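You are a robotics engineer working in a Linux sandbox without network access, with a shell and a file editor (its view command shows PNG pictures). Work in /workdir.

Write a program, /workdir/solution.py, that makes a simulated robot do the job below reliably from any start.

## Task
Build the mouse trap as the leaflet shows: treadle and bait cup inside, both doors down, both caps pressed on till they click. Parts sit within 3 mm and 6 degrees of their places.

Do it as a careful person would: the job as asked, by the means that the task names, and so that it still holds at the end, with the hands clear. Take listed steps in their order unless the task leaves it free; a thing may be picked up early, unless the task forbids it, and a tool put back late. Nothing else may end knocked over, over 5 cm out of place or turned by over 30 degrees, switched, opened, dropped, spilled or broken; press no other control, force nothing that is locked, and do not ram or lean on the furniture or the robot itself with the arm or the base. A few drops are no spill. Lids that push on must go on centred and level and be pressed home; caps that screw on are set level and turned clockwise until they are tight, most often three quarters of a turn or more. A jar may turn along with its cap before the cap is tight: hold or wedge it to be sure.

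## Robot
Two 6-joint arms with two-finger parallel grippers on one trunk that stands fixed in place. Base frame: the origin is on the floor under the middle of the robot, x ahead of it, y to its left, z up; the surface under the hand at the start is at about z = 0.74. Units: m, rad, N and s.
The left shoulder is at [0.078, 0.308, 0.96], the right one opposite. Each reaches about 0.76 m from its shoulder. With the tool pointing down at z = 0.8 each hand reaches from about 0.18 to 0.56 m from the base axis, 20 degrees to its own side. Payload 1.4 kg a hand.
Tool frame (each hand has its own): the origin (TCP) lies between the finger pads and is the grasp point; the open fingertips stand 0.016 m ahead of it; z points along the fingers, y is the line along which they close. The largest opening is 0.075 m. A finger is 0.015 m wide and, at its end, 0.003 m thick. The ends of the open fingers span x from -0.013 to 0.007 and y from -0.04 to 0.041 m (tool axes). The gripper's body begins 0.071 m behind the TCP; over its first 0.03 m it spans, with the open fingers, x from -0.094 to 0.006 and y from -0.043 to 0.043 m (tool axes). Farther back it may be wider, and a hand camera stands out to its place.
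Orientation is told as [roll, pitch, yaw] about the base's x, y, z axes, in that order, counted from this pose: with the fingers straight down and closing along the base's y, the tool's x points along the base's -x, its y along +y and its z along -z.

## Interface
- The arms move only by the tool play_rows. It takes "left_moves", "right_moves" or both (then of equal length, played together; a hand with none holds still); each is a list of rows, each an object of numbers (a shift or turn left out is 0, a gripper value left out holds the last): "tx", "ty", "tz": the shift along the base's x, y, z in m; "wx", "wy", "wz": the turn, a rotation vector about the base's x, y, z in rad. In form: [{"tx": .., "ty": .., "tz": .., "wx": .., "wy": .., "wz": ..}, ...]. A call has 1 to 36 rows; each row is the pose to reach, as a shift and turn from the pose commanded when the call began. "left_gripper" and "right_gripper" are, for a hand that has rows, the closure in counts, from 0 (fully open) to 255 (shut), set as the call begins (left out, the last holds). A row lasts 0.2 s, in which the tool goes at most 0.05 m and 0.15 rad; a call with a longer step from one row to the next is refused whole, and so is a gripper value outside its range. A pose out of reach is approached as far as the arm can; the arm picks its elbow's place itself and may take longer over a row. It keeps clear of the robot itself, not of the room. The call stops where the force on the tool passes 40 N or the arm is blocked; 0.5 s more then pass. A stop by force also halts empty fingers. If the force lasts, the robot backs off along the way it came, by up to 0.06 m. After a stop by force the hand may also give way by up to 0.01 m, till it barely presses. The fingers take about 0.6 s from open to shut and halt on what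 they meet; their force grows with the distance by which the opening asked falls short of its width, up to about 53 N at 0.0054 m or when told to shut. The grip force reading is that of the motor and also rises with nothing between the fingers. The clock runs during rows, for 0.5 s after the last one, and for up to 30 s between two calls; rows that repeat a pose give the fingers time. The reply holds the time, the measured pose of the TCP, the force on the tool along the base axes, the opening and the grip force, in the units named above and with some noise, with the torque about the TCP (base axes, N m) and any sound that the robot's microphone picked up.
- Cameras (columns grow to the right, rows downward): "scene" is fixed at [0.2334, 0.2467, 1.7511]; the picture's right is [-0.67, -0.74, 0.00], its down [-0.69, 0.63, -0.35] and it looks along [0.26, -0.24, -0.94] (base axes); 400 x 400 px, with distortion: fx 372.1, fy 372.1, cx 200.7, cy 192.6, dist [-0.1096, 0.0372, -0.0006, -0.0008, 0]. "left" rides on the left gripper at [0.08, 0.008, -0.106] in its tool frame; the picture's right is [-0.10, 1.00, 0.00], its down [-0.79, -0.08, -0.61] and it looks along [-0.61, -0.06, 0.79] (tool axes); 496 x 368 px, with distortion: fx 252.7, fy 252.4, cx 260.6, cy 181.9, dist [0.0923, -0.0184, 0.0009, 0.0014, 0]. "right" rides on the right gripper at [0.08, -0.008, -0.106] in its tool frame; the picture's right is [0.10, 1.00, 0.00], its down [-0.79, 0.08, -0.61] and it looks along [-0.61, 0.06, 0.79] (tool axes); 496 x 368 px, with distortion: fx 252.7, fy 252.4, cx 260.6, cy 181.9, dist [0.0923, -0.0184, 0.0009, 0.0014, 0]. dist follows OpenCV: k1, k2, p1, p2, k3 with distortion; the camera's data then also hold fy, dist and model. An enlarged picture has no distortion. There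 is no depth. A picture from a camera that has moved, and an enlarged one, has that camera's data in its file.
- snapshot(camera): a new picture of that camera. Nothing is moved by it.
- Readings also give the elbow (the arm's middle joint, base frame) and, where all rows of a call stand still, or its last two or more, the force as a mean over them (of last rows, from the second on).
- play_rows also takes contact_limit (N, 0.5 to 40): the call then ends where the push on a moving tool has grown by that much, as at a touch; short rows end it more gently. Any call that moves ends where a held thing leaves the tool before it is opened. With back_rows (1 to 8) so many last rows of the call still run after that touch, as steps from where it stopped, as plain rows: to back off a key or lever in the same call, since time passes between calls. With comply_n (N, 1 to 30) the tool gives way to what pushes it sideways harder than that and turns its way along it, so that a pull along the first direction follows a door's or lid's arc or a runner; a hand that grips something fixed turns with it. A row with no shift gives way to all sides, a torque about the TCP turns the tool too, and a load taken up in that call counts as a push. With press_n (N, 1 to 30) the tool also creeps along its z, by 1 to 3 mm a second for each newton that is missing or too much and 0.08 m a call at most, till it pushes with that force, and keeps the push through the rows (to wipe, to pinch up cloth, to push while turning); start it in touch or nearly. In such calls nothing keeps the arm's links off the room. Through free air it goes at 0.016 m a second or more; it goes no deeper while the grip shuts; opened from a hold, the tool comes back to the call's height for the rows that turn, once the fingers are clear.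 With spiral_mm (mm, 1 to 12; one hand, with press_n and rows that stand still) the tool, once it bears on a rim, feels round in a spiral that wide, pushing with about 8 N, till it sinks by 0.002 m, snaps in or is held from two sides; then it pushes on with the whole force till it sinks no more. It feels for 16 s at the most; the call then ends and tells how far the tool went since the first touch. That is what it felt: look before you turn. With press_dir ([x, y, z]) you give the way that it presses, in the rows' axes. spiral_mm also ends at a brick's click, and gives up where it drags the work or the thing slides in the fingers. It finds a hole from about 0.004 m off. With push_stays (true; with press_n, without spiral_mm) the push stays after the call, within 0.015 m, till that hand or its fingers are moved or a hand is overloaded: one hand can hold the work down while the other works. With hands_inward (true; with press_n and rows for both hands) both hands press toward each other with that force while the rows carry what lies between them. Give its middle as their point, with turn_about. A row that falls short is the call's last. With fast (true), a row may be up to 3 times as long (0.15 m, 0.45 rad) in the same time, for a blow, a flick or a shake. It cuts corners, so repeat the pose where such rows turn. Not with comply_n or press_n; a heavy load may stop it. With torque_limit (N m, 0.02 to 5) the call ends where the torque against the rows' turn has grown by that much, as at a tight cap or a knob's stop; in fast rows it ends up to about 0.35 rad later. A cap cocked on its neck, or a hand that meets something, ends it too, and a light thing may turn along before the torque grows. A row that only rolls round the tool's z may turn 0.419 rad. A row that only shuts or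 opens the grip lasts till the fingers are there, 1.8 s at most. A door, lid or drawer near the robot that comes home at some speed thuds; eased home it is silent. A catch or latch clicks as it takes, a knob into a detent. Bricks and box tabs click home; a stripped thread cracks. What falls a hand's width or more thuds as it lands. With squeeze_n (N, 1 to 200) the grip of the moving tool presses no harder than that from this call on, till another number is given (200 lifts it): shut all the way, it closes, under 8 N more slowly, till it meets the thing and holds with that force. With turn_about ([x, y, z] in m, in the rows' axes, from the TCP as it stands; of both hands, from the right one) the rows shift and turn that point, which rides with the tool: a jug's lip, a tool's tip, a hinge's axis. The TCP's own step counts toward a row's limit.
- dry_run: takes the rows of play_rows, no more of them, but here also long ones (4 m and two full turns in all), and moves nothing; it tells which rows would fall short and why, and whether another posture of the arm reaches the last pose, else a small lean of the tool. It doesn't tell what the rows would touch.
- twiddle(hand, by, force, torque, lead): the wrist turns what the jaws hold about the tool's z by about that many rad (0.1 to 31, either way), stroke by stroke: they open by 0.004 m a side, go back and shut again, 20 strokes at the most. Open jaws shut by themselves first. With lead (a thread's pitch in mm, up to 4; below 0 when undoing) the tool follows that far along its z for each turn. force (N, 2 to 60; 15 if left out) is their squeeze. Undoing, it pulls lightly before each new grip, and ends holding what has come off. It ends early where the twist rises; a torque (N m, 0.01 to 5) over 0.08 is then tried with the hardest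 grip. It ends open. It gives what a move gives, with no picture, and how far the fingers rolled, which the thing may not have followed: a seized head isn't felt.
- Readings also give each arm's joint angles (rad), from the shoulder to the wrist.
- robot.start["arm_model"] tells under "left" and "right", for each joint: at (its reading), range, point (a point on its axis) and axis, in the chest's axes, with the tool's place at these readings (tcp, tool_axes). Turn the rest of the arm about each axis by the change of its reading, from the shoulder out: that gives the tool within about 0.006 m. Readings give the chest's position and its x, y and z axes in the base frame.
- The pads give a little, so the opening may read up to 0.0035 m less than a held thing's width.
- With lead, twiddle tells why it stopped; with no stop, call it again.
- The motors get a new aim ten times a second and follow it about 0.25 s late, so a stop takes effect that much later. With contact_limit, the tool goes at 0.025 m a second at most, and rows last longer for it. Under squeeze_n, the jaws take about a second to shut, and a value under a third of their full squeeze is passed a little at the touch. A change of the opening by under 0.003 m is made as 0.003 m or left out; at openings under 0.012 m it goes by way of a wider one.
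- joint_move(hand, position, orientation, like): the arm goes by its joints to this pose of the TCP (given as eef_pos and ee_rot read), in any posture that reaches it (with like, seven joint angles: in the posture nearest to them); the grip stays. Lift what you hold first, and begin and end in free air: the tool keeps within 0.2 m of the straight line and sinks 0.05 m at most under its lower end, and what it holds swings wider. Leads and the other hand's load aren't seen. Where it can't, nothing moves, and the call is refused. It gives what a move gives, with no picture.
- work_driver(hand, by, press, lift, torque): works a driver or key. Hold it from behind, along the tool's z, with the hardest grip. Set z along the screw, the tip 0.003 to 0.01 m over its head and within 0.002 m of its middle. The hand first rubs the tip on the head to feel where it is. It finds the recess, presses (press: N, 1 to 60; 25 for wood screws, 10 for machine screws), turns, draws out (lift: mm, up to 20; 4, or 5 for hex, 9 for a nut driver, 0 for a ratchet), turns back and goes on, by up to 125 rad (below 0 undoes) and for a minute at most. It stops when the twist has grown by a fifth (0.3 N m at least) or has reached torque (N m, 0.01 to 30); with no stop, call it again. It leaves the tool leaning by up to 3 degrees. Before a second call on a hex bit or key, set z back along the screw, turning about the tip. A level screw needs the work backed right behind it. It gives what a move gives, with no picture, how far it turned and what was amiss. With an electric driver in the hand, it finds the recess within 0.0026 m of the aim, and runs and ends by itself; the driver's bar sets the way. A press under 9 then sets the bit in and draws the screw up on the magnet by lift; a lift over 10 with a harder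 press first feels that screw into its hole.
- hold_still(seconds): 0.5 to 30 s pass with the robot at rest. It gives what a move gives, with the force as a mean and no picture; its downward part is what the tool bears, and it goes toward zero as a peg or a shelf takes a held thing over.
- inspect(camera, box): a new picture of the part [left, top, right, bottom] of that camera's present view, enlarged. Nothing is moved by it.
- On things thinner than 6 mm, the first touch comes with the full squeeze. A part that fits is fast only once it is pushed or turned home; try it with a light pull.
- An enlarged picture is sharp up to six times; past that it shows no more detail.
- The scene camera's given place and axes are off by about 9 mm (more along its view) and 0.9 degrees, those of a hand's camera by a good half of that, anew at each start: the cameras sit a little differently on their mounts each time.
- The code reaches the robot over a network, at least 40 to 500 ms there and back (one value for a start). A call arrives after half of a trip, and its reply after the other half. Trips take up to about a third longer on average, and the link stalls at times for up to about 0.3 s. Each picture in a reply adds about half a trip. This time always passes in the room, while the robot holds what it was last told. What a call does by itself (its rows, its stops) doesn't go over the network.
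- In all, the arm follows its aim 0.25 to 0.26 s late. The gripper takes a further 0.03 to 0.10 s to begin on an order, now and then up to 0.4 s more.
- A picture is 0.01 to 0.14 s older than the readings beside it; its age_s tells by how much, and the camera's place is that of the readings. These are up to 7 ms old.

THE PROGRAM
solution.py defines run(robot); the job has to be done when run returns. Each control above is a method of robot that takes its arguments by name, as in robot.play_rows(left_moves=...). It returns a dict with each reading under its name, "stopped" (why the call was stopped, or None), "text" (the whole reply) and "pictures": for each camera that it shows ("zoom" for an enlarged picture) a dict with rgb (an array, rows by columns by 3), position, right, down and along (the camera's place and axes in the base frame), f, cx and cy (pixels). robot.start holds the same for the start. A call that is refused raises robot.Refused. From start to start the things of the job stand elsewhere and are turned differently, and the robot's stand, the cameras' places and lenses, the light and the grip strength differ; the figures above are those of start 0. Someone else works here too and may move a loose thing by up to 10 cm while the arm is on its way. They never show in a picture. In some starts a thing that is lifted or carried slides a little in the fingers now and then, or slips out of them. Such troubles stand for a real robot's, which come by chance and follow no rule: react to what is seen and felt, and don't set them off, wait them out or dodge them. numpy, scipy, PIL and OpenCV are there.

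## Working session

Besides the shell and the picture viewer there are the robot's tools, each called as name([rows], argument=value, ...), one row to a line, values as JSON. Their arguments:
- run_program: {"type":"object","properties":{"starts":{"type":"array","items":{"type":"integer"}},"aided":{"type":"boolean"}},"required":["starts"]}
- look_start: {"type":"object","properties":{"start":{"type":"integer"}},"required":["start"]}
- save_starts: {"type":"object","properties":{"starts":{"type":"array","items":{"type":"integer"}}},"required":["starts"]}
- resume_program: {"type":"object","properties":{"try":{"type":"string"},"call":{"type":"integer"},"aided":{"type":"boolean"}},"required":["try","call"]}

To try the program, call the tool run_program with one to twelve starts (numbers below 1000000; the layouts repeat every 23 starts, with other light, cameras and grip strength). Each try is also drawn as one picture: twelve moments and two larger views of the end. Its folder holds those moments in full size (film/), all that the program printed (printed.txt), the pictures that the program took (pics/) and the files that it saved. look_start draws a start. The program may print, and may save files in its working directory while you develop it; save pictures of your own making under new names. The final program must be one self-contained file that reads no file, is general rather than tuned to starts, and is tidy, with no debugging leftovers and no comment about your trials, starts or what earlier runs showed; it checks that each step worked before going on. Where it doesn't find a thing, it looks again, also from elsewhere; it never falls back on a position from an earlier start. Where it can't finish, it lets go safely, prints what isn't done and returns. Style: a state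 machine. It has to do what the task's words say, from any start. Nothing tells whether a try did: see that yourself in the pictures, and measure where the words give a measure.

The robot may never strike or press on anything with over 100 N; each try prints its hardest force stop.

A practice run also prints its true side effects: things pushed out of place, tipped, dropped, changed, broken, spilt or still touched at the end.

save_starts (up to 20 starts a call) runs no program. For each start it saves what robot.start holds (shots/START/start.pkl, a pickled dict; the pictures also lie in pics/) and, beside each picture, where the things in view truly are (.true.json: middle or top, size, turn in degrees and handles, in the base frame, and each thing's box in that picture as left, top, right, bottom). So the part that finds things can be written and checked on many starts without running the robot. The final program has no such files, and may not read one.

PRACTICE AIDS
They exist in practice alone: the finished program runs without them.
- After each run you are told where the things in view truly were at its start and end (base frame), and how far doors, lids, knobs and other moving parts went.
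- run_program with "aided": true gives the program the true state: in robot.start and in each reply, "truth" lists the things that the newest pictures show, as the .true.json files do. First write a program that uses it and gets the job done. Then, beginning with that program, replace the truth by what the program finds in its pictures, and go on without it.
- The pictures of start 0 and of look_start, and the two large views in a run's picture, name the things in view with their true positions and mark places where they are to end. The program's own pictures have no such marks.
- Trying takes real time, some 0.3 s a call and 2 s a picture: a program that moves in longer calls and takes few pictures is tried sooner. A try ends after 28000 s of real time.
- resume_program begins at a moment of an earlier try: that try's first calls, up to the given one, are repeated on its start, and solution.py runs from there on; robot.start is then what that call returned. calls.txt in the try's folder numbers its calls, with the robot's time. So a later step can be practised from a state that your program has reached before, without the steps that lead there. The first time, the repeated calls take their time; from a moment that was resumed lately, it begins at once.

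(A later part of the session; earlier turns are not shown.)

```bash
cd /workdir && ls -la . src dev dev/old runs && cat src/a_geo.py
```

```text
.:
total 40
drwxr-xr-x  8 agent agent 4096 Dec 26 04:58 .
drwxr-xr-x 22 root  root  4096 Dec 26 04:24 ..
drwxr-xr-x  3 agent agent 4096 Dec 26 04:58 dev
drwxr-xr-x  2 agent agent 4096 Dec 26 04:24 pics
drwxr-xr-x  9 agent agent 4096 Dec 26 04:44 runs
drwxr-xr-x 25 agent agent 4096 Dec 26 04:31 shots
-rw-r--r--  1 agent agent 4206 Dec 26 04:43 solution.py
drwxr-xr-x  2 agent agent 4096 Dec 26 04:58 src
drwxr-xr-x  3 agent agent 4096 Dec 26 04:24 start0

dev:
total 184
drwxr-xr-x 3 agent agent   4096 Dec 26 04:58 .
drwxr-xr-x 8 agent agent   4096 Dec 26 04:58 ..
-rw-r--r-- 1 agent agent 162454 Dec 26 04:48 cal.pkl
-rw-r--r-- 1 agent agent   1373 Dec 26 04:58 dbg.py
-rw-r--r-- 1 agent agent    127 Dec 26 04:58 lib.py
drwxr-xr-x 2 agent agent   4096 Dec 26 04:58 old
-rw-r--r-- 1 agent agent   1636 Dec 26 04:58 t1.py

dev/old:
total 92
drwxr-xr-x 2 agent agent  4096 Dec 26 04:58 .
drwxr-xr-x 3 agent agent  4096 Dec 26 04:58 ..
-rw-r--r-- 1 agent agent  1190 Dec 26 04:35 exp1.py
-rw-r--r-- 1 agent agent  2775 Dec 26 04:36 exp2.py
-rw-r--r-- 1 agent agent  1506 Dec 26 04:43 exp3.py
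-rw-r--r-- 1 agent agent   914 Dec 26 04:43 expbase.py
-rw-r--r-- 1 agent agent  1786 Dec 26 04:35 kin.py
-rw-r--r-- 1 agent agent  1043 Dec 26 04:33 kin0.py
-rw-r--r-- 1 agent agent  1543 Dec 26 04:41 m1.py
-rw-r--r-- 1 agent agent  1404 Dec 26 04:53 m10.py
-rw-r--r-- 1 agent agent  1707 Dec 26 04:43 m2.py
-rw-r--r-- 1 agent agent   823 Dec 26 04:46 m3.py
-rw-r--r-- 1 agent agent   795 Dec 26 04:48 m4.py
-rw-r--r-- 1 agent agent   630 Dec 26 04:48 m5.py
-rw-r--r-- 1 agent agent  2327 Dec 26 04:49 m6.py
-rw-r--r-- 1 agent agent   873 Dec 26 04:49 m7.py
-rw-r--r-- 1 agent agent  2389 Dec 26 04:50 m8.py
-rw-r--r-- 1 agent agent   830 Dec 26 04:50 m9.py
-rw-r--r-- 1 agent agent  7071 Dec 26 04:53 parm.py
-rw-r--r-- 1 agent agent 11346 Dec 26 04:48 vis.py

runs:
total 36
drwxr-xr-x 9 agent agent 4096 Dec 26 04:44 .
drwxr-xr-x 8 agent agent 4096 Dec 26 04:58 ..
drwxr-xr-x 4 agent agent 4096 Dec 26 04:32 003_start8
drwxr-xr-x 4 agent agent 4096 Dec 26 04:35 004_start0
drwxr-xr-x 4 agent agent 4096 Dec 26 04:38 005_start0
drwxr-xr-x 4 agent agent 4096 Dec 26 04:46 006_start0
drwxr-xr-x 4 agent agent 4096 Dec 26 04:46 006_start14
drwxr-xr-x 4 agent agent 4096 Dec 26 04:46 006_start17
drwxr-xr-x 4 agent agent 4096 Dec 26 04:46 006_start22

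src:
total 40
drwxr-xr-x 2 agent agent  4096 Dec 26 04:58 .
drwxr-xr-x 8 agent agent  4096 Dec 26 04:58 ..
-rw-r--r-- 1 agent agent  5275 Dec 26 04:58 a_geo.py
-rw-r--r-- 1 agent agent 11294 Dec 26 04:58 b_shape.py
-rw-r--r-- 1 agent agent  8678 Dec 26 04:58 c_vis.py
"""Builds the mouse trap of the leaflet with two arms.

Every thing has a small solid model. The scene camera finds the things, the hand cameras measure them by
laying the models' edges on the pictures, and views of the board calibrate both arms as the work goes on.
A state machine plans each step, carries it out under the hand's camera and checks it before the next.
"""
import cv2
import numpy as np
from scipy.spatial import ConvexHull
from scipy.spatial.transform import Rotation

MM = 1e-3
DEG = np.pi / 180
TABLE_Z = 0.74


# ---------------------------------------------------------------- poses

def unit(v):
    return v / np.maximum(np.linalg.norm(v, axis=-1, keepdims=True), 1e-12)


def turn(axis, angle):
    """Pose (or stack of poses) that turns about axis 0, 1 or 2."""
    c, s = np.cos(angle), np.sin(angle)
    i, j = (axis + 1) % 3, (axis + 2) % 3
    T = np.zeros(np.shape(angle) + (4, 4))
    T[..., axis, axis] = T[..., 3, 3] = 1
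    T[..., i, i], T[..., i, j], T[..., j, i], T[..., j, j] = c, -s, s, c
    return T


def shift(x=0.0, y=0.0, z=0.0):
    T = np.eye(4)
    T[:3, 3] = x, y, z
    return T


def pose(R, p=(0, 0, 0)):
    T = shift(*p)
    T[:3, :3] = R
    return T


def flat(x, y, z, yaw):
    return shift(x, y, z) @ turn(2, yaw)


def yaw_of(T):
    return np.arctan2(T[1, 0] - T[0, 1], T[0, 0] + T[1, 1])


def inv(T):
    return pose(T[:3, :3].T, -T[:3, :3].T @ T[:3, 3])


def apply(T, points):
    return np.asarray(points) @ T[:3, :3].T + T[:3, 3]


def exp6(d):
    return pose(Rotation.from_rotvec(d[3:]).as_matrix(), d[:3])


def log6(T):
    return np.r_[T[:3, 3], Rotation.from_matrix(T[:3, :3]).as_rotvec()]


def gap(A, B):
    """Distance and angle between two poses."""
    d = log6(inv(A) @ B)
    return np.linalg.norm(d[:3]), np.linalg.norm(d[3:])


def blend(A, B, share):
    return A @ exp6(share * log6(inv(A) @ B))


def carried(T):
    """Matrix that takes a small motion told in frame T into T's parent frame."""
    R, A = T[:3, :3], np.zeros((6, 6))
    A[:3, :3] = A[3:, 3:] = R
    A[:3, 3:] = np.cross(T[:3, 3], R.T).T
    return A


def belief(mm, degrees):
    """Information matrix of a pose from its uncertainty along and about its own axes."""
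    return np.diag(1 / np.r_[np.ones(3) * mm * MM, np.ones(3) * degrees * DEG] ** 2)


# ---------------------------------------------------------------- arm kinematics

SIDE = {"left": 1.0, "right": -1.0}
DOWN = turn(1, np.pi)
LOW = np.array([-2.583, -1.536, 0.035, -1.536, 0.035, -2.059])
HIGH = np.array([3.019, 2.059, 3.054, 1.536, 3.107, 2.059])
UPPER_ARM, FOREARM, WRIST, TOOL = 0.264, (-0.06, 0, 0.245), 0.074, (0.044, 0, 0.1663)


def arm_base(name):
    return np.array([0.06, 0.3 * SIDE[name], 0.96])


def links(name, q):
    """Frames of the shoulder, elbow, both wrist joints and the tool."""
    s = SIDE[name]
    shoulder = shift(*arm_base(name)) @ turn(2, -s * q[..., 0]) @ shift(0.02) @ turn(1, q[..., 1])
    elbow = shoulder @ shift(z=UPPER_ARM) @ turn(1, q[..., 2])
    pitch = elbow @ shift(*FOREARM) @ turn(1, q[..., 3])
    swing = pitch @ shift(z=WRIST) @ turn(0, s * (np.pi / 2 - q[..., 4]))
    return shoulder, elbow, pitch, swing, swing @ turn(2, -s * q[..., 5]) @ shift(*TOOL)


def forward(name, q):
    return links(name, q)[-1]


def inverse(name, T):
    """Joint angles for a tool pose or a stack of them; not a number where it is out of reach."""
    s, R = SIDE[name], T[..., :3, :3]
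    w = T[..., :3, 3] - R @ TOOL - arm_base(name)
    heading = np.arctan2(w[..., 1], w[..., 0])
    R = turn(2, -heading)[..., :3, :3] @ R
    swing = np.arcsin(np.clip(-R[..., 1, 2], -1, 1))
    pitch = np.arctan2(R[..., 0, 2], R[..., 2, 2]) % (2 * np.pi)
    R = (turn(0, -swing) @ turn(1, -pitch))[..., :3, :3] @ R
    out, up = np.hypot(w[..., 0], w[..., 1]) - 0.02 - WRIST * np.sin(pitch), w[..., 2] - WRIST * np.cos(pitch)
    fore = np.linalg.norm(FOREARM)
    c = (out ** 2 + up ** 2 - UPPER_ARM ** 2 - fore ** 2) / (2 * UPPER_ARM * fore)
    bend = np.where(np.abs(c) <= 1, np.arccos(np.clip(c, -1, 1)), np.nan)
    shoulder = np.arctan2(out, up) - np.arctan2(fore * np.sin(bend), UPPER_ARM + fore * c)
    elbow = bend + np.arctan2(-FOREARM[0], FOREARM[2])
    return np.stack([-s * heading, shoulder, elbow, pitch - shoulder - elbow, np.pi / 2 - s * swing,
                     -s * np.arctan2(R[..., 1, 0], R[..., 0, 0])], -1)


def within_limits(q, spare=0.08, elbow=0.45):
    return (q > LOW + spare).all(-1) & (q < HIGH - spare).all(-1) & (q[..., 2] > elbow)


def gravity_load(name, q):
    """Torque of the arm's weight on each joint, in N m."""
    frames = links(name, q)[:4]
    centres = [apply(T, c) for T, c in zip(frames, [(0, 0, 0.13), (-0.05, 0, 0.12), (0, 0, 0.05), (0, 0, 0.06)])]
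    axes = [T[:3, 1] for T in frames[:3]] + [-SIDE[name] * frames[3][:3, 0]]
    load = np.zeros(6)
    for j, (T, axis) in enumerate(zip(frames, axes)):
        arm = sum(weight * (c - T[:3, 3]) for weight, c in zip((14.4, 9.6, 7.8, 7.4)[j:], centres[j:]))
        load[j + 1] = arm[0] * axis[1] - arm[1] * axis[0]
    return load


def tool_pose(p, yaw=0.0, lean=0.0):
    """The tool at p, its camera behind it as seen along yaw, its fingers leaning ahead by lean."""
    return flat(*p, yaw) @ turn(1, -lean) @ DOWN
```

```bash
cd /workdir && cat src/b_shape.py
```

```text
# ---------------------------------------------------------------- solid models

# Directions in log colour in which a material stands out from wood and table.
PLAIN, GREY, BLACK = (0, 0, 0), (-0.7, 0, 0.7), (-0.6, -0.6, -0.6)
GREEN, YELLOW, RED = (-0.7, 0.7, 0), (0.3, 0.5, -0.8), (0.7, -0.7, 0)
X, Y, Z = np.eye(3)


class Shape:
    """Convex solids, for hiding and clearance, and points along their edges. It is built in mm."""

    def __init__(self, step=3.0, cue=PLAIN):
        self.step, self.cue = step, cue
        self.solids, self.corners, self.rows, self.ribs = [], [], [], []

    def solid(self, points):
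        """Adds a solid and returns its edges as (end, end, normal, normal)."""
        hull = ConvexHull(np.array(points, float))
        N = hull.equations
        self.solids.append(N[np.unique(N.round(4) + 0.0, axis=0, return_index=True)[1]] * [1, 1, 1, MM])
        self.corners.append(hull.points[hull.vertices] * MM)
        edges = [(*hull.points[np.intersect1d(hull.simplices[i], hull.simplices[j])], N[i, :3], N[j, :3])
                 for i, near in enumerate(hull.neighbors) for j in near if j > i and N[i, :3] @ N[j, :3] < 0.999]
        self.ribs += [np.linspace(a, b, int(np.linalg.norm(b - a) / 4) + 2) * MM for a, b, _, _ in edges]
        return edges

    def mark(self, p, tangent, n1, n2, radius, limb, weight, hole=False):
        one = np.ones((len(p), 1))
        self.rows.append(np.hstack([p * MM, one * tangent, one * n1, one * n2,
                                    one * [radius * MM, limb, weight, hole], one * self.cue]))

    def edge(self, a, b, n1, n2, radius=0.0, weight=1.0, limb=0):
        a, b, n1, n2 = (np.array(v, float) for v in (a, b, n1, n2))
        count = max(1, int(np.linalg.norm(b - a) / self.step + 0.37))
        points = a + (np.arange(count)[:, None] + 0.5) / count * (b - a)
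        self.mark(points - radius * (n1 + n2) / (1 + n1 @ n2), unit(b - a), n1, n2, radius, limb, weight)

    def block(self, points, radius=0.0, weight=1.0):
        for edge in self.solid(points):
            if weight:
                self.edge(*edge, radius, weight)

    def box(self, xs, ys, zs, radius=0.0, weight=1.0):
        self.block([(x, y, z) for x in xs for y in ys for z in zs], radius, weight)

    def circle(self, centre, axis, radius, n1=(-1, 0), n2=(0, 1)):
        """n1 and n2 are the normals of its two faces as (outward, along the axis); left out, it is a hole."""
        count = max(12, int(2 * np.pi * radius / self.step))
        a = (np.arange(count)[:, None] + 0.5) * 2 * np.pi / count
        out = np.cos(a) * np.roll(axis, 1) + np.sin(a) * np.roll(axis, 2)
        m1, m2 = (unit(n[0] * out + n[1] * axis) for n in (n1, n2))
        self.mark(centre + radius * out, np.cross(axis, out), m1, m2, 0, 0, 1, hole=n1[0] < 0)

    def rod(self, a, b, radius, weight=1.0):
        for side in (-1, 1):
            self.edge(a, b, np.zeros(3), np.zeros(3), radius, weight, side)

    def lathe(self, foot, axis, profile, solid=True, seen=True):
        """A convex turned body; profile lists (radius, height) from the foot up."""
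        a = np.arange(12)[:, None] * np.pi / 6
        out = np.cos(a) * np.roll(axis, 1) + np.sin(a) * np.roll(axis, 2)
        if solid:
            self.solid(np.vstack([foot + h * axis + r * out for r, h in profile]))
        normals = [(0, -1)] + [(h1 - h0, r0 - r1) for (r0, h0), (r1, h1) in zip(profile, profile[1:])] + [(0, 1)]
        for k, (r, h) in enumerate(profile if seen else []):
            self.circle(foot + h * axis, axis, r, normals[k], normals[k + 1])
            if k and profile[k - 1][0] == r:
                self.rod(foot + profile[k - 1][1] * axis, foot + h * axis, r)

    def done(self, opaque=True):
        """Packs the solids and drops the edges that lie inside the body or in a flat face of it."""
        self.opaque = opaque and bool(self.solids)
        if self.solids:
            self.planes = np.vstack(self.solids)
            self.first = np.cumsum([0] + [len(s) for s in self.solids[:-1]])
            ribs = np.vstack(self.ribs)
            self.skin = ribs[np.unique(np.rint(ribs / (2.5 * MM)), axis=0, return_index=True)[1]]
            self.hull = np.vstack(self.corners)
            self.low, self.high = self.hull.min(0), self.hull.max(0)
            self.middle, self.size = (self.low + self.high) / 2, np.linalg.norm(self.high - self.low)
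        if self.rows:
            E = np.vstack(self.rows)
            if self.opaque:
                n1, n2 = E[:, 6:9], E[:, 9:12]
                sharp = E[:, :3] + E[:, 12:13] * (n1 + n2) / (1 + (n1 * n2).sum(1, keepdims=True))
                a, b, c = (self.distance(sharp + 0.15 * MM * d) < 0 for d in (n1 - n2, n2 - n1, n1 + n2))
                E = E[(E[:, 13] != 0) | (E[:, 15] != 0) | ~(a | b | c) | (c & (a != b))]
            self.points, self.tangent, self.n1, self.n2 = E[:, :3], E[:, 3:6], E[:, 6:9], E[:, 9:12]
            self.radius, self.limb, self.weight, self.cues = E[:, 12:13], E[:, 13], E[:, 14], E[:, 16:19]
            self.one_colour = len(np.unique(self.cues, axis=0)) == 1
        return self

    def distance(self, points):
        """A lower bound of each point's distance from the solids; below 0 inside."""
        return np.maximum.reduceat(points @ self.planes[:, :3].T + self.planes[:, 3], self.first, axis=1).min(1)

    def hides(self, eye, points, grow=0.0):
        """Which points this shape, grown a little, hides from the eye."""
        if not self.opaque or not len(points):
            return np.zeros(len(points), bool)
        rate = (points - eye) @ self.planes[:, :3].T
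        rate[np.abs(rate) < 1e-12] = 1e-12
        s = (grow - self.planes[:, :3] @ eye - self.planes[:, 3]) / rate
        enter = np.maximum.reduceat(np.where(rate < 0, s, 0), self.first, axis=1)
        leave = np.minimum.reduceat(np.where(rate > 0, s, 1), self.first, axis=1)
        return (enter < leave).any(1)

    def contour(self, eye):
        """The edge points as the eye sees them: place, facing it, on an outline, outward direction."""
        view = unit(eye - self.points)
        f1, f2 = (self.n1 * view).sum(1), (self.n2 * view).sum(1)
        side, mid = unit(np.cross(self.tangent, view)), unit(self.n1 + self.n2)
        side *= np.where(self.limb != 0, self.limb, np.sign((side * mid).sum(1)))[:, None]
        rim = (self.limb != 0) | (f1 * f2 < 0)
        facing = (self.limb != 0) | (np.maximum(f1, f2) > 0.03)
        return self.points + self.radius * np.where(rim[:, None], side, mid), facing, rim, side


BOARD_TOP = 14 * MM
POST_Y, POST_TOP, GUIDE_X, FORK_X, RING_X = 43.0, 73.6, 78.8, -45.4, 38.0
AXLE_X, GUIDE_TOP, TUNNEL_TOP, PLATE_TOP = -23.6, 78.0, 60.0, 3.2


def board_shape():
    """Origin in the middle of the top face, x towards the ring."""
    s = Shape(3.0)
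    s.box((-110, 110), (-58, 58), (-14, 0), 1.3, 0.7)
    for b in (-1, 1):
        s.cue = GREY
        s.lathe((0, b * POST_Y, 0), Z, [(3, 0), (3, POST_TOP - 1.4), (2, POST_TOP)])
        s.block([(x, b * y, z) for x in (-60, 60)
                 for y, z in [(28.6, 0), (32.6, 0), (32.6, 9), (30.5, 9), (28.6, 4.9)]], weight=0.6)
        for a in (-1, 1):
            s.cue = GREY
            s.lathe((a * GUIDE_X, b * 44, 0), Z, [(2.9, 0), (2.9, 9.5), (1.7, 11)])
            s.cue = BLACK
            s.block([(FORK_X + a * x, b * y, z) for y in (19.7, 24.3)
                     for x, z in [(2.8, 0), (6.1, 0), (6.1, 9.1), (5.4, 9.1), (2.8, 5.2)]])
    s.lathe((RING_X, 0, 0), Z, [(16.4, 0), (16.4, 7)], solid=False)
    s.circle((RING_X, 0, 7), Z, 13.9)
    return s.done()


def treadle_shape():
    s = Shape(2.0, YELLOW)
    s.box((-24.6, 25.6), (-18.4, 18.4), (4.6, 6.1))
    s.box((-8.7, 11.8), (-1.8, 1.8), (6.1, 27.6), 0.4)
    s.box((20, 25), (-10, 10), (0, 4.6), weight=0)
    s.cue = GREY
    for b in (-1, 1):
        s.lathe((AXLE_X, b * 18.4, 2.3), b * Y, [(2.3, 0), (2.3, 3.6)])
    return s.done()


def cup_shape():
    s = Shape(2.0, GREY)
    s.lathe((0, 0, 0), Z, [(10.9, 0), (12, 1.4), (12, 23.9)])
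    s.circle((0, 0, 23.9), Z, 9.9)
    return s.done()


def guide_shape():
    s = Shape(3.0, GREEN)
    for b in (-1, 1):
        s.box((-8, 8), (b * 32.2, b * 36.4), (0, GUIDE_TOP))
        s.box((-8, 8), (b * 36.4, b * 52), (0, 9.4))
        s.circle((0, b * 44, 9.4), Z, 3.45)
        s.box((b * 4.2, b * 8), (-26.2, 26.2), (57.8, GUIDE_TOP))
        for a in (-1, 1):
            s.box((a * 4.2, a * 8), (b * 26.2, b * 32.2), (0, GUIDE_TOP))
    return s.done()


def tunnel_shape():
    s = Shape(4.0, GREY)
    x, y, z, r = 69, 27, 59, 1.0
    s.box((-70, 70), (-28, 28), (58, TUNNEL_TOP), weight=0)
    for b in (-1, 1):
        s.box((-70, 70), (b * 26, b * 28), (0, TUNNEL_TOP), weight=0)
        s.rod((-x, b * y, z), (x, b * y, z), r)
        s.rod((-x, b * y, r), (x, b * y, r), r)
        s.rod((b * x, -y, z), (b * x, y, z), r)
        for a in (-1, 1):
            s.rod((a * x, b * y, r), (a * x, b * y, z), r)
    return s.done(opaque=False)


def door_shape():
    s = Shape(3.0, GREY)
    s.box((-1.2, 1.2), (-31, 31), (0, 87.4))
    s.cue = RED
    s.box((-6.1, 6.1), (-19.6, 19.6), (86, 102), 1.5)
    return s.done()


def handle_shape():
    s = Shape(2.5, GREY)
    s.box((-9, 9), (-53, 53), (0, PLATE_TOP))
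    for b in (-1, 1):
        s.circle((0, b * POST_Y, PLATE_TOP), Z, 3.76)
        s.rod((0, b * 22.1, 5), (0, b * 22.1, 26.5), 1.85)
        s.lathe((0, b * 22.1, PLATE_TOP), Z, [(1.85, 0), (1.85, 28)], seen=False)
    s.cue = PLAIN
    s.lathe((0, -17, 31.5), Y, [(6.45, 0), (6.45, 34)])
    return s.done()


def cap_shape():
    s = Shape(1.5, BLACK)
    s.lathe((0, 0, 0), Z, [(7.5, 0), (7.5, 13.25), (4, 16.3)])
    return s.done()


def rack_shape():
    s = Shape(3.0)
    s.box((-49.5, 49.5), (-41, 41), (0, 25), 0.7)
    return s.done()


def finger_outline(width):
    """The edges of both fingers that the hand's own camera sees, in the tool frame."""
    s = Shape(1.5, BLACK)
    w = width / MM / 2
    for b in (-1, 1):
        near = [(6.13, b * (w + 2.82), 15.7), (6.35, b * (w + 7.53), -11.1), (6.68, b * (w + 14.29), -28)]
        far = [(-4.68, b * w, 16.1), (-17.2, b * w, 2), (-32.63, b * (w + 1.05), -15)]
        for k in range(2):
            s.edge(near[k], near[k + 1], X, (-0.6, 0.8 * b, 0))
            s.edge(far[k], far[k + 1], -b * Y, unit(Z - X))
        s.edge((6, b * (w + 0.3), 16.41), (6, b * (w + 2.52), 16.41), X, Z, weight=3)
    return s.done()


GRIPPERS = {}


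def gripper_shape(width):
    """Fingers, body and camera in the tool frame."""
    w = round(width / MM) / 2
    if w not in GRIPPERS:
        s = Shape()
        levels = [(16.4, -4.7, 2.9), (-11, -29, 7.6), (-30, -50, 15.5), (-47, -86, 29), (-63, -90, 29)]
        for b in (-1, 1):
            for pair in zip(levels, levels[1:]):
                s.solid([(x, b * y, z) for z, far, thick in pair for x in (far, 6.5) for y in (w, w + thick)])
        s.box((-94, 7), (-50, 50), (-90, -56), weight=0)
        s.lathe((-44, 0, -195), Z, [(32, 0), (32, 105)], seen=False)
        s.box((-20, 80), (-14, 14), (-123, -110), weight=0)
        s.solid([(88 + x, y, -117 + z) for y in (-21, 21) for x, z in [(17, 0), (-17, 0), (0, 17), (0, -17)]])
        GRIPPERS[w] = s.done()
    return GRIPPERS[w]
```

```bash
cd /workdir && cat src/c_vis.py dev/lib.py dev/dbg.py dev/t1.py; cat solution.py
```

```text
# ---------------------------------------------------------------- measuring in pictures

def sample(image, uv):
    return cv2.remap(image, uv[..., 0].astype(np.float32), uv[..., 1].astype(np.float32), cv2.INTER_LINEAR,
                     borderMode=cv2.BORDER_REPLICATE)


class View:
    """A picture without distortion. T is the camera's pose as the robot reports it."""

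    def __init__(self, picture):
        self.rgb, self.f = picture["rgb"], picture["f"]
        self.centre = np.array([picture["cx"], picture["cy"]]) - 0.5
        self.size = np.array(self.rgb.shape[1::-1])
        if "dist" in picture:
            K = np.array([[self.f, 0, self.centre[0]], [0, self.f, self.centre[1]], [0, 0, 1]])
            lens = K.copy()
            lens[1, 1] = picture["fy"]
            self.rgb = cv2.undistort(self.rgb, lens, np.array(picture["dist"], float), None, K)
        u, _, vt = np.linalg.svd(np.array([picture["right"], picture["down"], picture["along"]]).T)
        self.T = pose(u @ vt, picture["position"])
        self.tone = np.sqrt(self.rgb.astype(np.float32) + 6)
        self.cache = {}

    def pixels(self, points):
        return self.centre + self.f * points[..., :2] / np.maximum(points[..., 2:], 1e-3)

    def rays(self, uv):
        uv = np.asarray(uv, float)
        return np.concatenate([(uv - self.centre) / self.f, np.ones(uv.shape[:-1] + (1,))], -1)

    def shows(self, uv, margin=0):
        return (uv >= margin).all(-1) & (uv <= self.size - 1 - margin).all(-1)

    def smooth(self, blur):
        if blur not in self.cache:
            self.cache[blur] = cv2.GaussianBlur(self.tone, (0, 0), blur)
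        return self.cache[blur]

    def field(self, blur):
        """Edge direction, as a doubled angle, times a strength that saturates."""
        if ("field", blur) not in self.cache:
            gx, gy = (cv2.Sobel(self.smooth(1.0), -1, 1 - k, k) / 8 for k in (0, 1))
            xx, yy, xy = (gx * gx).sum(2), (gy * gy).sum(2), (gx * gy).sum(2)
            F = np.dstack([xx - yy, 2 * xy]) / (xx + yy + 0.03)[..., None]
            self.cache["field", blur] = cv2.GaussianBlur(F, (0, 0), blur) * max(1.0, blur / 1.5)
        return self.cache["field", blur]


def outline(view, shape, T, screens=()):
    """The visible edge points of a shape at pose T in the camera's frame.

    screens lists (shape, pose, grow) of what may hide it. Returns each point's index, place in the shape,
    pixel, normal in the picture and the colour cue that holds across it.
    """
    eye = inv(T)[:3, 3]
    P, facing, rim, side = shape.contour(eye)
    C = apply(T, P)
    uv = view.pixels(C)
    i = np.flatnonzero(facing & (C[:, 2] > 0.02) & view.shows(uv, 3))
    sharp = P + shape.radius * (shape.n1 + shape.n2)
    i = i[~shape.hides(eye, sharp[i] + 0.5 * MM * unit(eye - sharp[i]), -0.1 * MM)]
    for other, at, grow in screens:
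        back = inv(at)
        i = i[~other.hides(back[:3, 3], apply(back, C[i] - (0.5 * MM + 2 * grow) * unit(C[i])), grow)]
    along = view.pixels(C[i] + 1e-4 * shape.tangent[i] @ T[:3, :3].T) - uv[i]
    long = np.linalg.norm(along, axis=1) > 0.25e-4 * view.f / C[i, 2]
    i, along = i[long], unit(along[long])
    normal = np.c_[along[:, 1], -along[:, 0]]
    outward = view.pixels(C[i] + 1e-4 * side[i] @ T[:3, :3].T) - uv[i]
    normal *= np.where((outward * normal).sum(1) < 0, -1, 1)[:, None]
    cue = shape.cues[i] * rim[i, None]
    if shape.one_colour:
        beside = sharp[i] + 0.7 * MM * side[i]
        cue[shape.hides(eye, beside + 0.3 * unit(beside - eye))] = 0
    return i, P[i], uv[i], normal, cue


def crossings(view, uv, normal, cue, width):
    """The four strongest edges that cross each normal near its point: offsets in pixels and strengths."""
    blur = 0.7 if width < 2 else 1.2 if width < 5 else 2.0
    step = max(0.5, blur / 2)
    count = int((2.5 * width + 1) / step) + 2
    s = step * np.arange(-count, count + 1)
    line, along = uv[:, None] + s[:, None] * normal[:, None], np.c_[-normal[:, 1], normal[:, 0]][:, None]
    a, b, c = (sample(view.smooth(blur), line + k * 1.5 * blur * along) for k in (-1, 0, 1))
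    profile = (a + b + c) / 3
    slope = np.linalg.norm(profile[:, 2:] - profile[:, :-2], axis=2) / (2 * step)
    before, mid, after = slope[:, :-2], slope[:, 1:-1], slope[:, 2:]
    askew = np.linalg.norm(c - a, axis=2)[:, 2:-2] / (3 * blur)
    level = mid * max(blur, 1.0)
    power = level ** 2 / (level ** 2 + 0.15 ** 2) * (1 + 0.1 * np.minimum(level, 2)) / 1.2
    power *= (mid > before) & (mid >= after) & (askew < 0.6 * mid)
    change = np.log(profile[:, :-4] / profile[:, 4:])
    power *= np.clip(1 + 6 * (change * cue[:, None]).sum(2) / (np.linalg.norm(change, axis=2) + 0.01), 0.2, 1)
    offset = s[2:-2] + step * np.clip(0.5 * (before - after) / np.minimum(before - 2 * mid + after, -1e-6), -0.5, 0.5)
    best = np.argsort(-power, axis=1)[:, :4]
    return np.take_along_axis(offset, best, 1), np.take_along_axis(power, best, 1)


def slopes(view, T, P, normal):
    """How each point moves along its normal with a small motion of the shape in its own frame."""
    C = apply(T, P)
    g = np.c_[normal, -(normal * C[:, :2]).sum(1) / C[:, 2]] * (view.f / C[:, 2:]) @ T[:3, :3]
    return np.c_[g, np.cross(P, g)]


class Match:
    """A fitted pose, its information matrix, the share of edge points that agree, and their number."""

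    def __init__(self, T, information, quality, count):
        self.T, self.information, self.quality, self.count = T, information, quality, count


def fit(views, shape, T, prior, screens=(), widths=(4, 2.5, 1.5, 1), mean=None):
    """Moves pose T till the shape's edges lie on those of the pictures, held to mean by the prior."""
    mean = T if mean is None else mean
    for width in widths:
        found = []
        for view in views:
            i, P, uv, normal, cue = outline(view, shape, T, screens)
            if len(i):
                offset, power = crossings(view, uv, normal, cue, width)
                found.append((view, P, normal, (uv * normal).sum(1)[:, None] + offset, power, shape.weight[i]))
        if not found:
            return Match(T, prior, 0.0, 0)
        for _ in range(5):
            H, b, agree, count = prior.copy(), -prior @ log6(inv(mean) @ T), 0.0, 0.0
            for view, P, normal, goal, power, weight in found:
                error = goal - (view.pixels(apply(T, P)) * normal).sum(1)[:, None]
                like = power * np.exp(-0.5 * (error / width) ** 2)
                share = like / (like.sum(1, keepdims=True) + 0.15) * weight[:, None] / (2 * width ** 2)
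                J = slopes(view, T, P, normal)
                H += J.T @ (J * share.sum(1)[:, None])
                b += J.T @ (share * error).sum(1)
                agree += weight @ (power * np.exp(-0.5 * (error / 1.2) ** 2)).max(1)
                count += weight.sum()
            T = T @ exp6(np.linalg.solve(H, b))
    return Match(T, H, agree / count, count)


def window(image, low, high):
    """The part of an image between two pixels, black beyond its border."""
    M = np.array([[1, 0, -low[0]], [0, 1, -low[1]]], float)
    return cv2.warpAffine(image, M, (int(high[0] - low[0]), int(high[1] - low[1])), flags=cv2.INTER_NEAREST)


def slide(view, shape, T, reach, screens=(), blur=2.0):
    """The best shift of a shape in the picture within reach pixels, and how well the edges agree there."""
    i, _, uv, n, _ = outline(view, shape, T, screens)
    if len(i) < 8:
        return np.zeros(2), 0.0
    reach, p = int(reach), np.rint(uv).astype(int)
    low, high, weight = p.min(0), p.max(0) + 1, shape.weight[i] / shape.weight[i].sum()
    kernel = np.zeros((high[1] - low[1], high[0] - low[0], 2), np.float32)
    np.add.at(kernel, (p[:, 1] - low[1], p[:, 0] - low[0]),
              np.c_[n[:, 0] ** 2 - n[:, 1] ** 2, 2 * n[:, 0] * n[:, 1]] * weight[:, None])
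    score = cv2.matchTemplate(window(view.field(blur), low - reach, high + reach), kernel, cv2.TM_CCORR)
    _, best, _, at = cv2.minMaxLoc(score)
    return np.array(at, float) - reach, best


def swung(view, shape, T, offset):
    """Pose T swung about the camera so that the shape moves by offset in the picture."""
    uv = np.clip(view.pixels(apply(T, shape.points.mean(0))), 0, view.size)
    return exp6(np.r_[0, 0, 0, np.cross(unit(view.rays(uv)), unit(view.rays(uv + offset)))]) @ T


def glided(view, shape, T, offset, normal):
    """Pose T moved in the plane with that normal so that the shape moves by offset in the picture."""
    middle = apply(T, shape.middle)
    ray = view.rays(view.pixels(middle) + offset)
    return shift(*(ray * (normal @ middle) / (normal @ ray) - middle)) @ T

import glob
for _f in sorted(glob.glob('/workdir/src/*.py'))+['/workdir/dev/dbg.py']: exec(compile(open(_f).read(),_f,'exec'))
import pickle,glob,sys,os,time
np.set_printoptions(precision=4,suppress=True,linewidth=170)
def draw(view,items,scale=1.0,flip=True,gain=1.5):
    im=cv2.resize(np.clip(view.rgb[:,:,::-1]*float(gain),0,255).astype(np.uint8),None,fx=scale,fy=scale,interpolation=cv2.INTER_CUBIC)
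    for k,it in enumerate(items):
        shape,T=it[:2];others=it[2] if len(it)>2 else ()
        i,X,uv,n,rim=outline(view,shape,T,others)
        for p,m in zip((uv+0.5)*scale-0.5,n):
            t=np.array([-m[1],m[0]])*1.0
            cv2.line(im,tuple(np.rint((p-t)*16).astype(int).tolist()),tuple(np.rint((p+t)*16).astype(int).tolist()),[(255,0,255),(255,255,0),(0,0,255),(0,255,255)][k%4],1,cv2.LINE_AA,4)
    return np.ascontiguousarray(im[::-1,::-1]) if flip else im
def sheet(ims,name,n=3,labels=None):
    h=max(i.shape[0] for i in ims);w=max(i.shape[1] for i in ims)
    ims=[cv2.copyMakeBorder(i,0,h-i.shape[0],0,w-i.shape[1],cv2.BORDER_CONSTANT) for i in ims]
    if labels is not None:
        for i,l in zip(ims,labels): cv2.putText(i,str(l),(4,16),0,0.5,(0,255,255),1,cv2.LINE_AA)
    while len(ims)%n: ims.append(ims[0]*0)
    cv2.imwrite(name,np.vstack([np.hstack(ims[k:k+n]) for k in range(0,len(ims),n)]))
def truepose(t):
    n=t['name'].split()[-1]
    return flat(t['centre'][0],t['centre'][1],0.754 if n=='board' else 0.746 if n=='door' else 0.74,np.radians(t['yaw']))
exec(open('lib.py').read())
from scipy.optimize import least_squares
out=pickle.load(open('cal.pkl','rb'))
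d=pickle.load(open('../shots/0/start.pkl','rb'))
q=np.delete(d['left_joint angles'],2);print(forward('left',q)[:3,3],inverse('left',forward('left',q))-q,gravity_load('left',out[0][3]),gravity_load('left',out[2][3]))
def mount(h):
    s=SIDE[h];u,_,vt=np.linalg.svd(np.array([[-0.0975*s,0.9952,0],[-0.787,-0.0771*s,-0.6121],[-0.6092,-0.0596*s,0.7908]]).T);return pose(u@vt,(0.08,0.008*s,-0.106))
for h in SIDE:
    o=[x for x in out if x[1]==h]
    print('cam vs fk',np.round(np.mean([log6(inv(forward(h,x[3])@mount(h))@x[5]) for x in o],0)*1e3,2),np.round(np.std([log6(inv(forward(h,x[3])@mount(h))@x[5]) for x in o],0)*1e3,2),'cam vs eef',np.round(np.std([log6(inv(x[4]@mount(h))@x[5]) for x in o],0)*1e3,2))
for src in ('q','cam'):
 for st in (0,14,22,17):
  for h in SIDE:
    o=[x for x in out if x[0]==st and x[1]==h and x[2]=='cal' and x[8]>0.5 and x[3][2]>0.6]
    qs=[x[3] if src=='q' else inverse(h,x[5]@inv(mount(h))@shift(0,0,0.0006*0)) for x in o];tq=[gravity_load(h,q) for q in qs]
    def res(p):
        r=[]
        for x,q,t in zip(o,qs,tq):
            e=log6(inv(forward(h,q+p[:6]+p[12:18]*t)@mount(h)@exp6(p[6:12])@x[6])@x[9]@exp6(np.r_[p[18:20],0,0,0,p[20]]));r+=list(e/np.r_[[4e-4]*3,[1.5e-3]*3])
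        return np.r_[r,p[:6]/0.03,p[6:9]/0.005,p[9:12]/0.01,p[12:18]/0.03,p[18:20]/0.0004,p[20]/0.005]
    r=least_squares(res,np.zeros(21));p=r.x;e=r.fun[:-21].reshape(-1,6)*np.r_[[.4]*3,[.086]*3]
    print(src,st,h,len(o),'off',np.round(p[:6]*1e3),'comp',np.round(p[13:17]*1e3,1),'rms',np.round(e.std(0),2))
import numpy as np
from scipy.spatial.transform import Rotation as Rot
SIDE={'left':1.0,'right':-1.0}
DOWN=np.diag([-1.0,1.0,-1.0])
LO=np.array([-2.583,-1.536,0.035,-1.536,0.035,-2.059]);HI=np.array([3.019,2.059,3.054,1.536,3.107,2.059])
def rx(a): c,s=np.cos(a),np.sin(a);return np.array([[1,0,0],[0,c,-s],[0,s,c]])
def ry(a): c,s=np.cos(a),np.sin(a);return np.array([[c,0,s],[0,1,0],[-s,0,c]])
def rz(a): c,s=np.cos(a),np.sin(a);return np.array([[c,-s,0],[s,c,0],[0,0,1]])
def pose(R=np.eye(3),p=(0,0,0)):
    T=np.eye(4);T[:3,:3]=R;T[:3,3]=p;return T
def inv(T): return pose(T[:3,:3].T,-T[:3,:3].T@T[:3,3])
def tool(p,yaw=0,lean=0): return pose(rz(yaw)@ry(-lean)@DOWN,p)
def fk(h,q):
    s=SIDE[h]
    T=pose(rz(-s*q[0]),(0.06,0.3*s,0.96))@pose(ry(q[1]),(0.02,0,0))@pose(ry(q[2]),(0,0,0.264))@pose(ry(q[3]),(-0.06,0,0.245))
    T=T@pose(rx(-s*(q[4]-np.pi/2)),(0,0,0.074))@pose(rz(-s*q[5]))@pose(p=(0.044,0,0.1663))
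    return T
def ik(h,T):
    s=SIDE[h];R=T[:3,:3]
    w=T[:3,3]-R@[0.044,0,0.1663]-[0.06,0.3*s,0.96]
    a=np.arctan2(w[1],w[0]);Q=rz(-a)@R;z=Q[:,2]
    b=np.arcsin(np.clip(-z[1],-1,1));pit=np.arctan2(z[0],z[2])%(2*np.pi)
    M=rx(-b)@ry(-pit)@Q;roll=np.arctan2(M[1,0],M[0,0])
    u=np.hypot(w[0],w[1])-0.02-0.074*np.sin(pit);v=w[2]-0.074*np.cos(pit)
    L1,L2=0.264,np.hypot(0.06,0.245);d=np.hypot(u,v)
    c=(d*d-L1*L1-L2*L2)/(2*L1*L2)
    if abs(c)>1: return None
    e=np.arccos(c);q1=np.arctan2(u,v)-np.arctan2(L2*np.sin(e),L1+L2*c);q2=e+np.arctan2(0.06,0.245)
    return np.array([-s*a,q1,q2,pit-q1-q2,np.pi/2-s*b,-s*roll])
def rpy(T): return Rot.from_matrix(T[:3,:3]@DOWN).as_euler('xyz')
def read_pose(r,h): return pose(Rot.from_euler('xyz',r[h+'_ee_rot']).as_matrix()@DOWN,r[h+'_eef_pos'])
def read_q(r,h): return np.delete(np.array(r[h+'_joint angles']),2)
import time,pickle,cv2
LOG=[]
class X:
    def __init__(s,robot):
        s.robot=robot;s.r=robot.start;s.tr={}
        for t in robot.start.get('truth',[]): s.tr.setdefault(t['name'].split()[-1],[]).append(t)
    def call(s,name,tag=None,**k):
        r=getattr(s.robot,name)(**k)
        if 'time' in r: s.r=r
        LOG.append((name,k,r,tag,s.r));return r
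    def jm(s,h,T):
        try: return s.call('joint_move',hand=h,position=T[:3,3].tolist(),orientation=rpy(T).tolist())
        except s.robot.Refused as e: print('refused',e)
    def ok(s,h,T):
        q=ik(h,T);return q is not None and (q>LO+0.05).all() and (q<HI-0.03).all()
    def zoom(s,cam,box,tag): return s.call('inspect',tag,camera=cam,box=box)
    def grip(s,h,v,**k): return s.call('play_rows',**{h+'_moves':[{}]*4,h+'_gripper':v},**k)
    def save(s): pickle.dump([('start',None,s.robot.start,None,s.robot.start)]+LOG,open('log.pkl','wb'))
def run(robot):
    x=X(robot);b=x.tr['board'][0];c=np.array(b['centre']);rng=np.random.default_rng(1)
    home={'left':tool((0.2,0.5,0.97),0.6),'right':tool((0.2,-0.5,0.97),-0.6)}
    for h in SIDE: x.jm(h,home[h])
    for h in SIDE:
        x.jm(h,tool((0.33,0.12*SIDE[h],0.95),0,0.2));n=0
        while n<14:
            yaw=rng.uniform(-1.7,1.7);lean=rng.uniform(-0.2,0.6);T=tool((0,0,0),yaw,lean);z=rng.uniform(0.88,0.96)
            d=T[:3,:3]@[-0.45,0,0.89];cam=T[:3,:3]@[0.08,0,-0.106]
            k=(z+cam[2]-0.76)/-d[2];T[:3,3]=np.r_[c[:2]+rng.uniform(-.05,.05,2),0.76]-k*d-cam
            if not x.ok(h,T) or k>0.36 or (T@[-0.044,0,-0.1,1])[0]>0.56 or T[0,3]>0.56: continue
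            n+=1;x.jm(h,T);x.call('hold_still',seconds=0.5);x.zoom(h,[90,20,430,270],'cal')
        for d in [(3,0,0),(-3,0,0),(0,3,0),(0,-3,0),(0,0,3),(0,0,-3),(1,0,0),(0,1,0)]:
            x.call('play_rows',**{h+'_moves':[dict(tx=d[0]*1e-3,ty=d[1]*1e-3,tz=d[2]*1e-3)]*2});x.zoom(h,[90,20,430,270],'small')
        x.jm(h,tool((0.4,0.2*SIDE[h],0.9),0,0))
        for v in (0,64,128,192,255):
            x.grip(h,v);x.zoom(h,[0,0,496,368],'finger');x.zoom(h,[150,110,370,274],'fingerzoom')
        x.grip(h,0);x.jm(h,home[h])
    if abs(b['yaw']+89)<1:
        x.jm('left',tool((0.36,0.17,0.93),-np.pi/2,0.85))
        for yaw in (0,np.pi/2,0.8):
            x.jm('right',tool((0.38,-0.13,0.89),yaw))
            for v in (0,255):
                x.grip('right',v);x.zoom('left',[110,110,410,330],'other')
    x.save()
```

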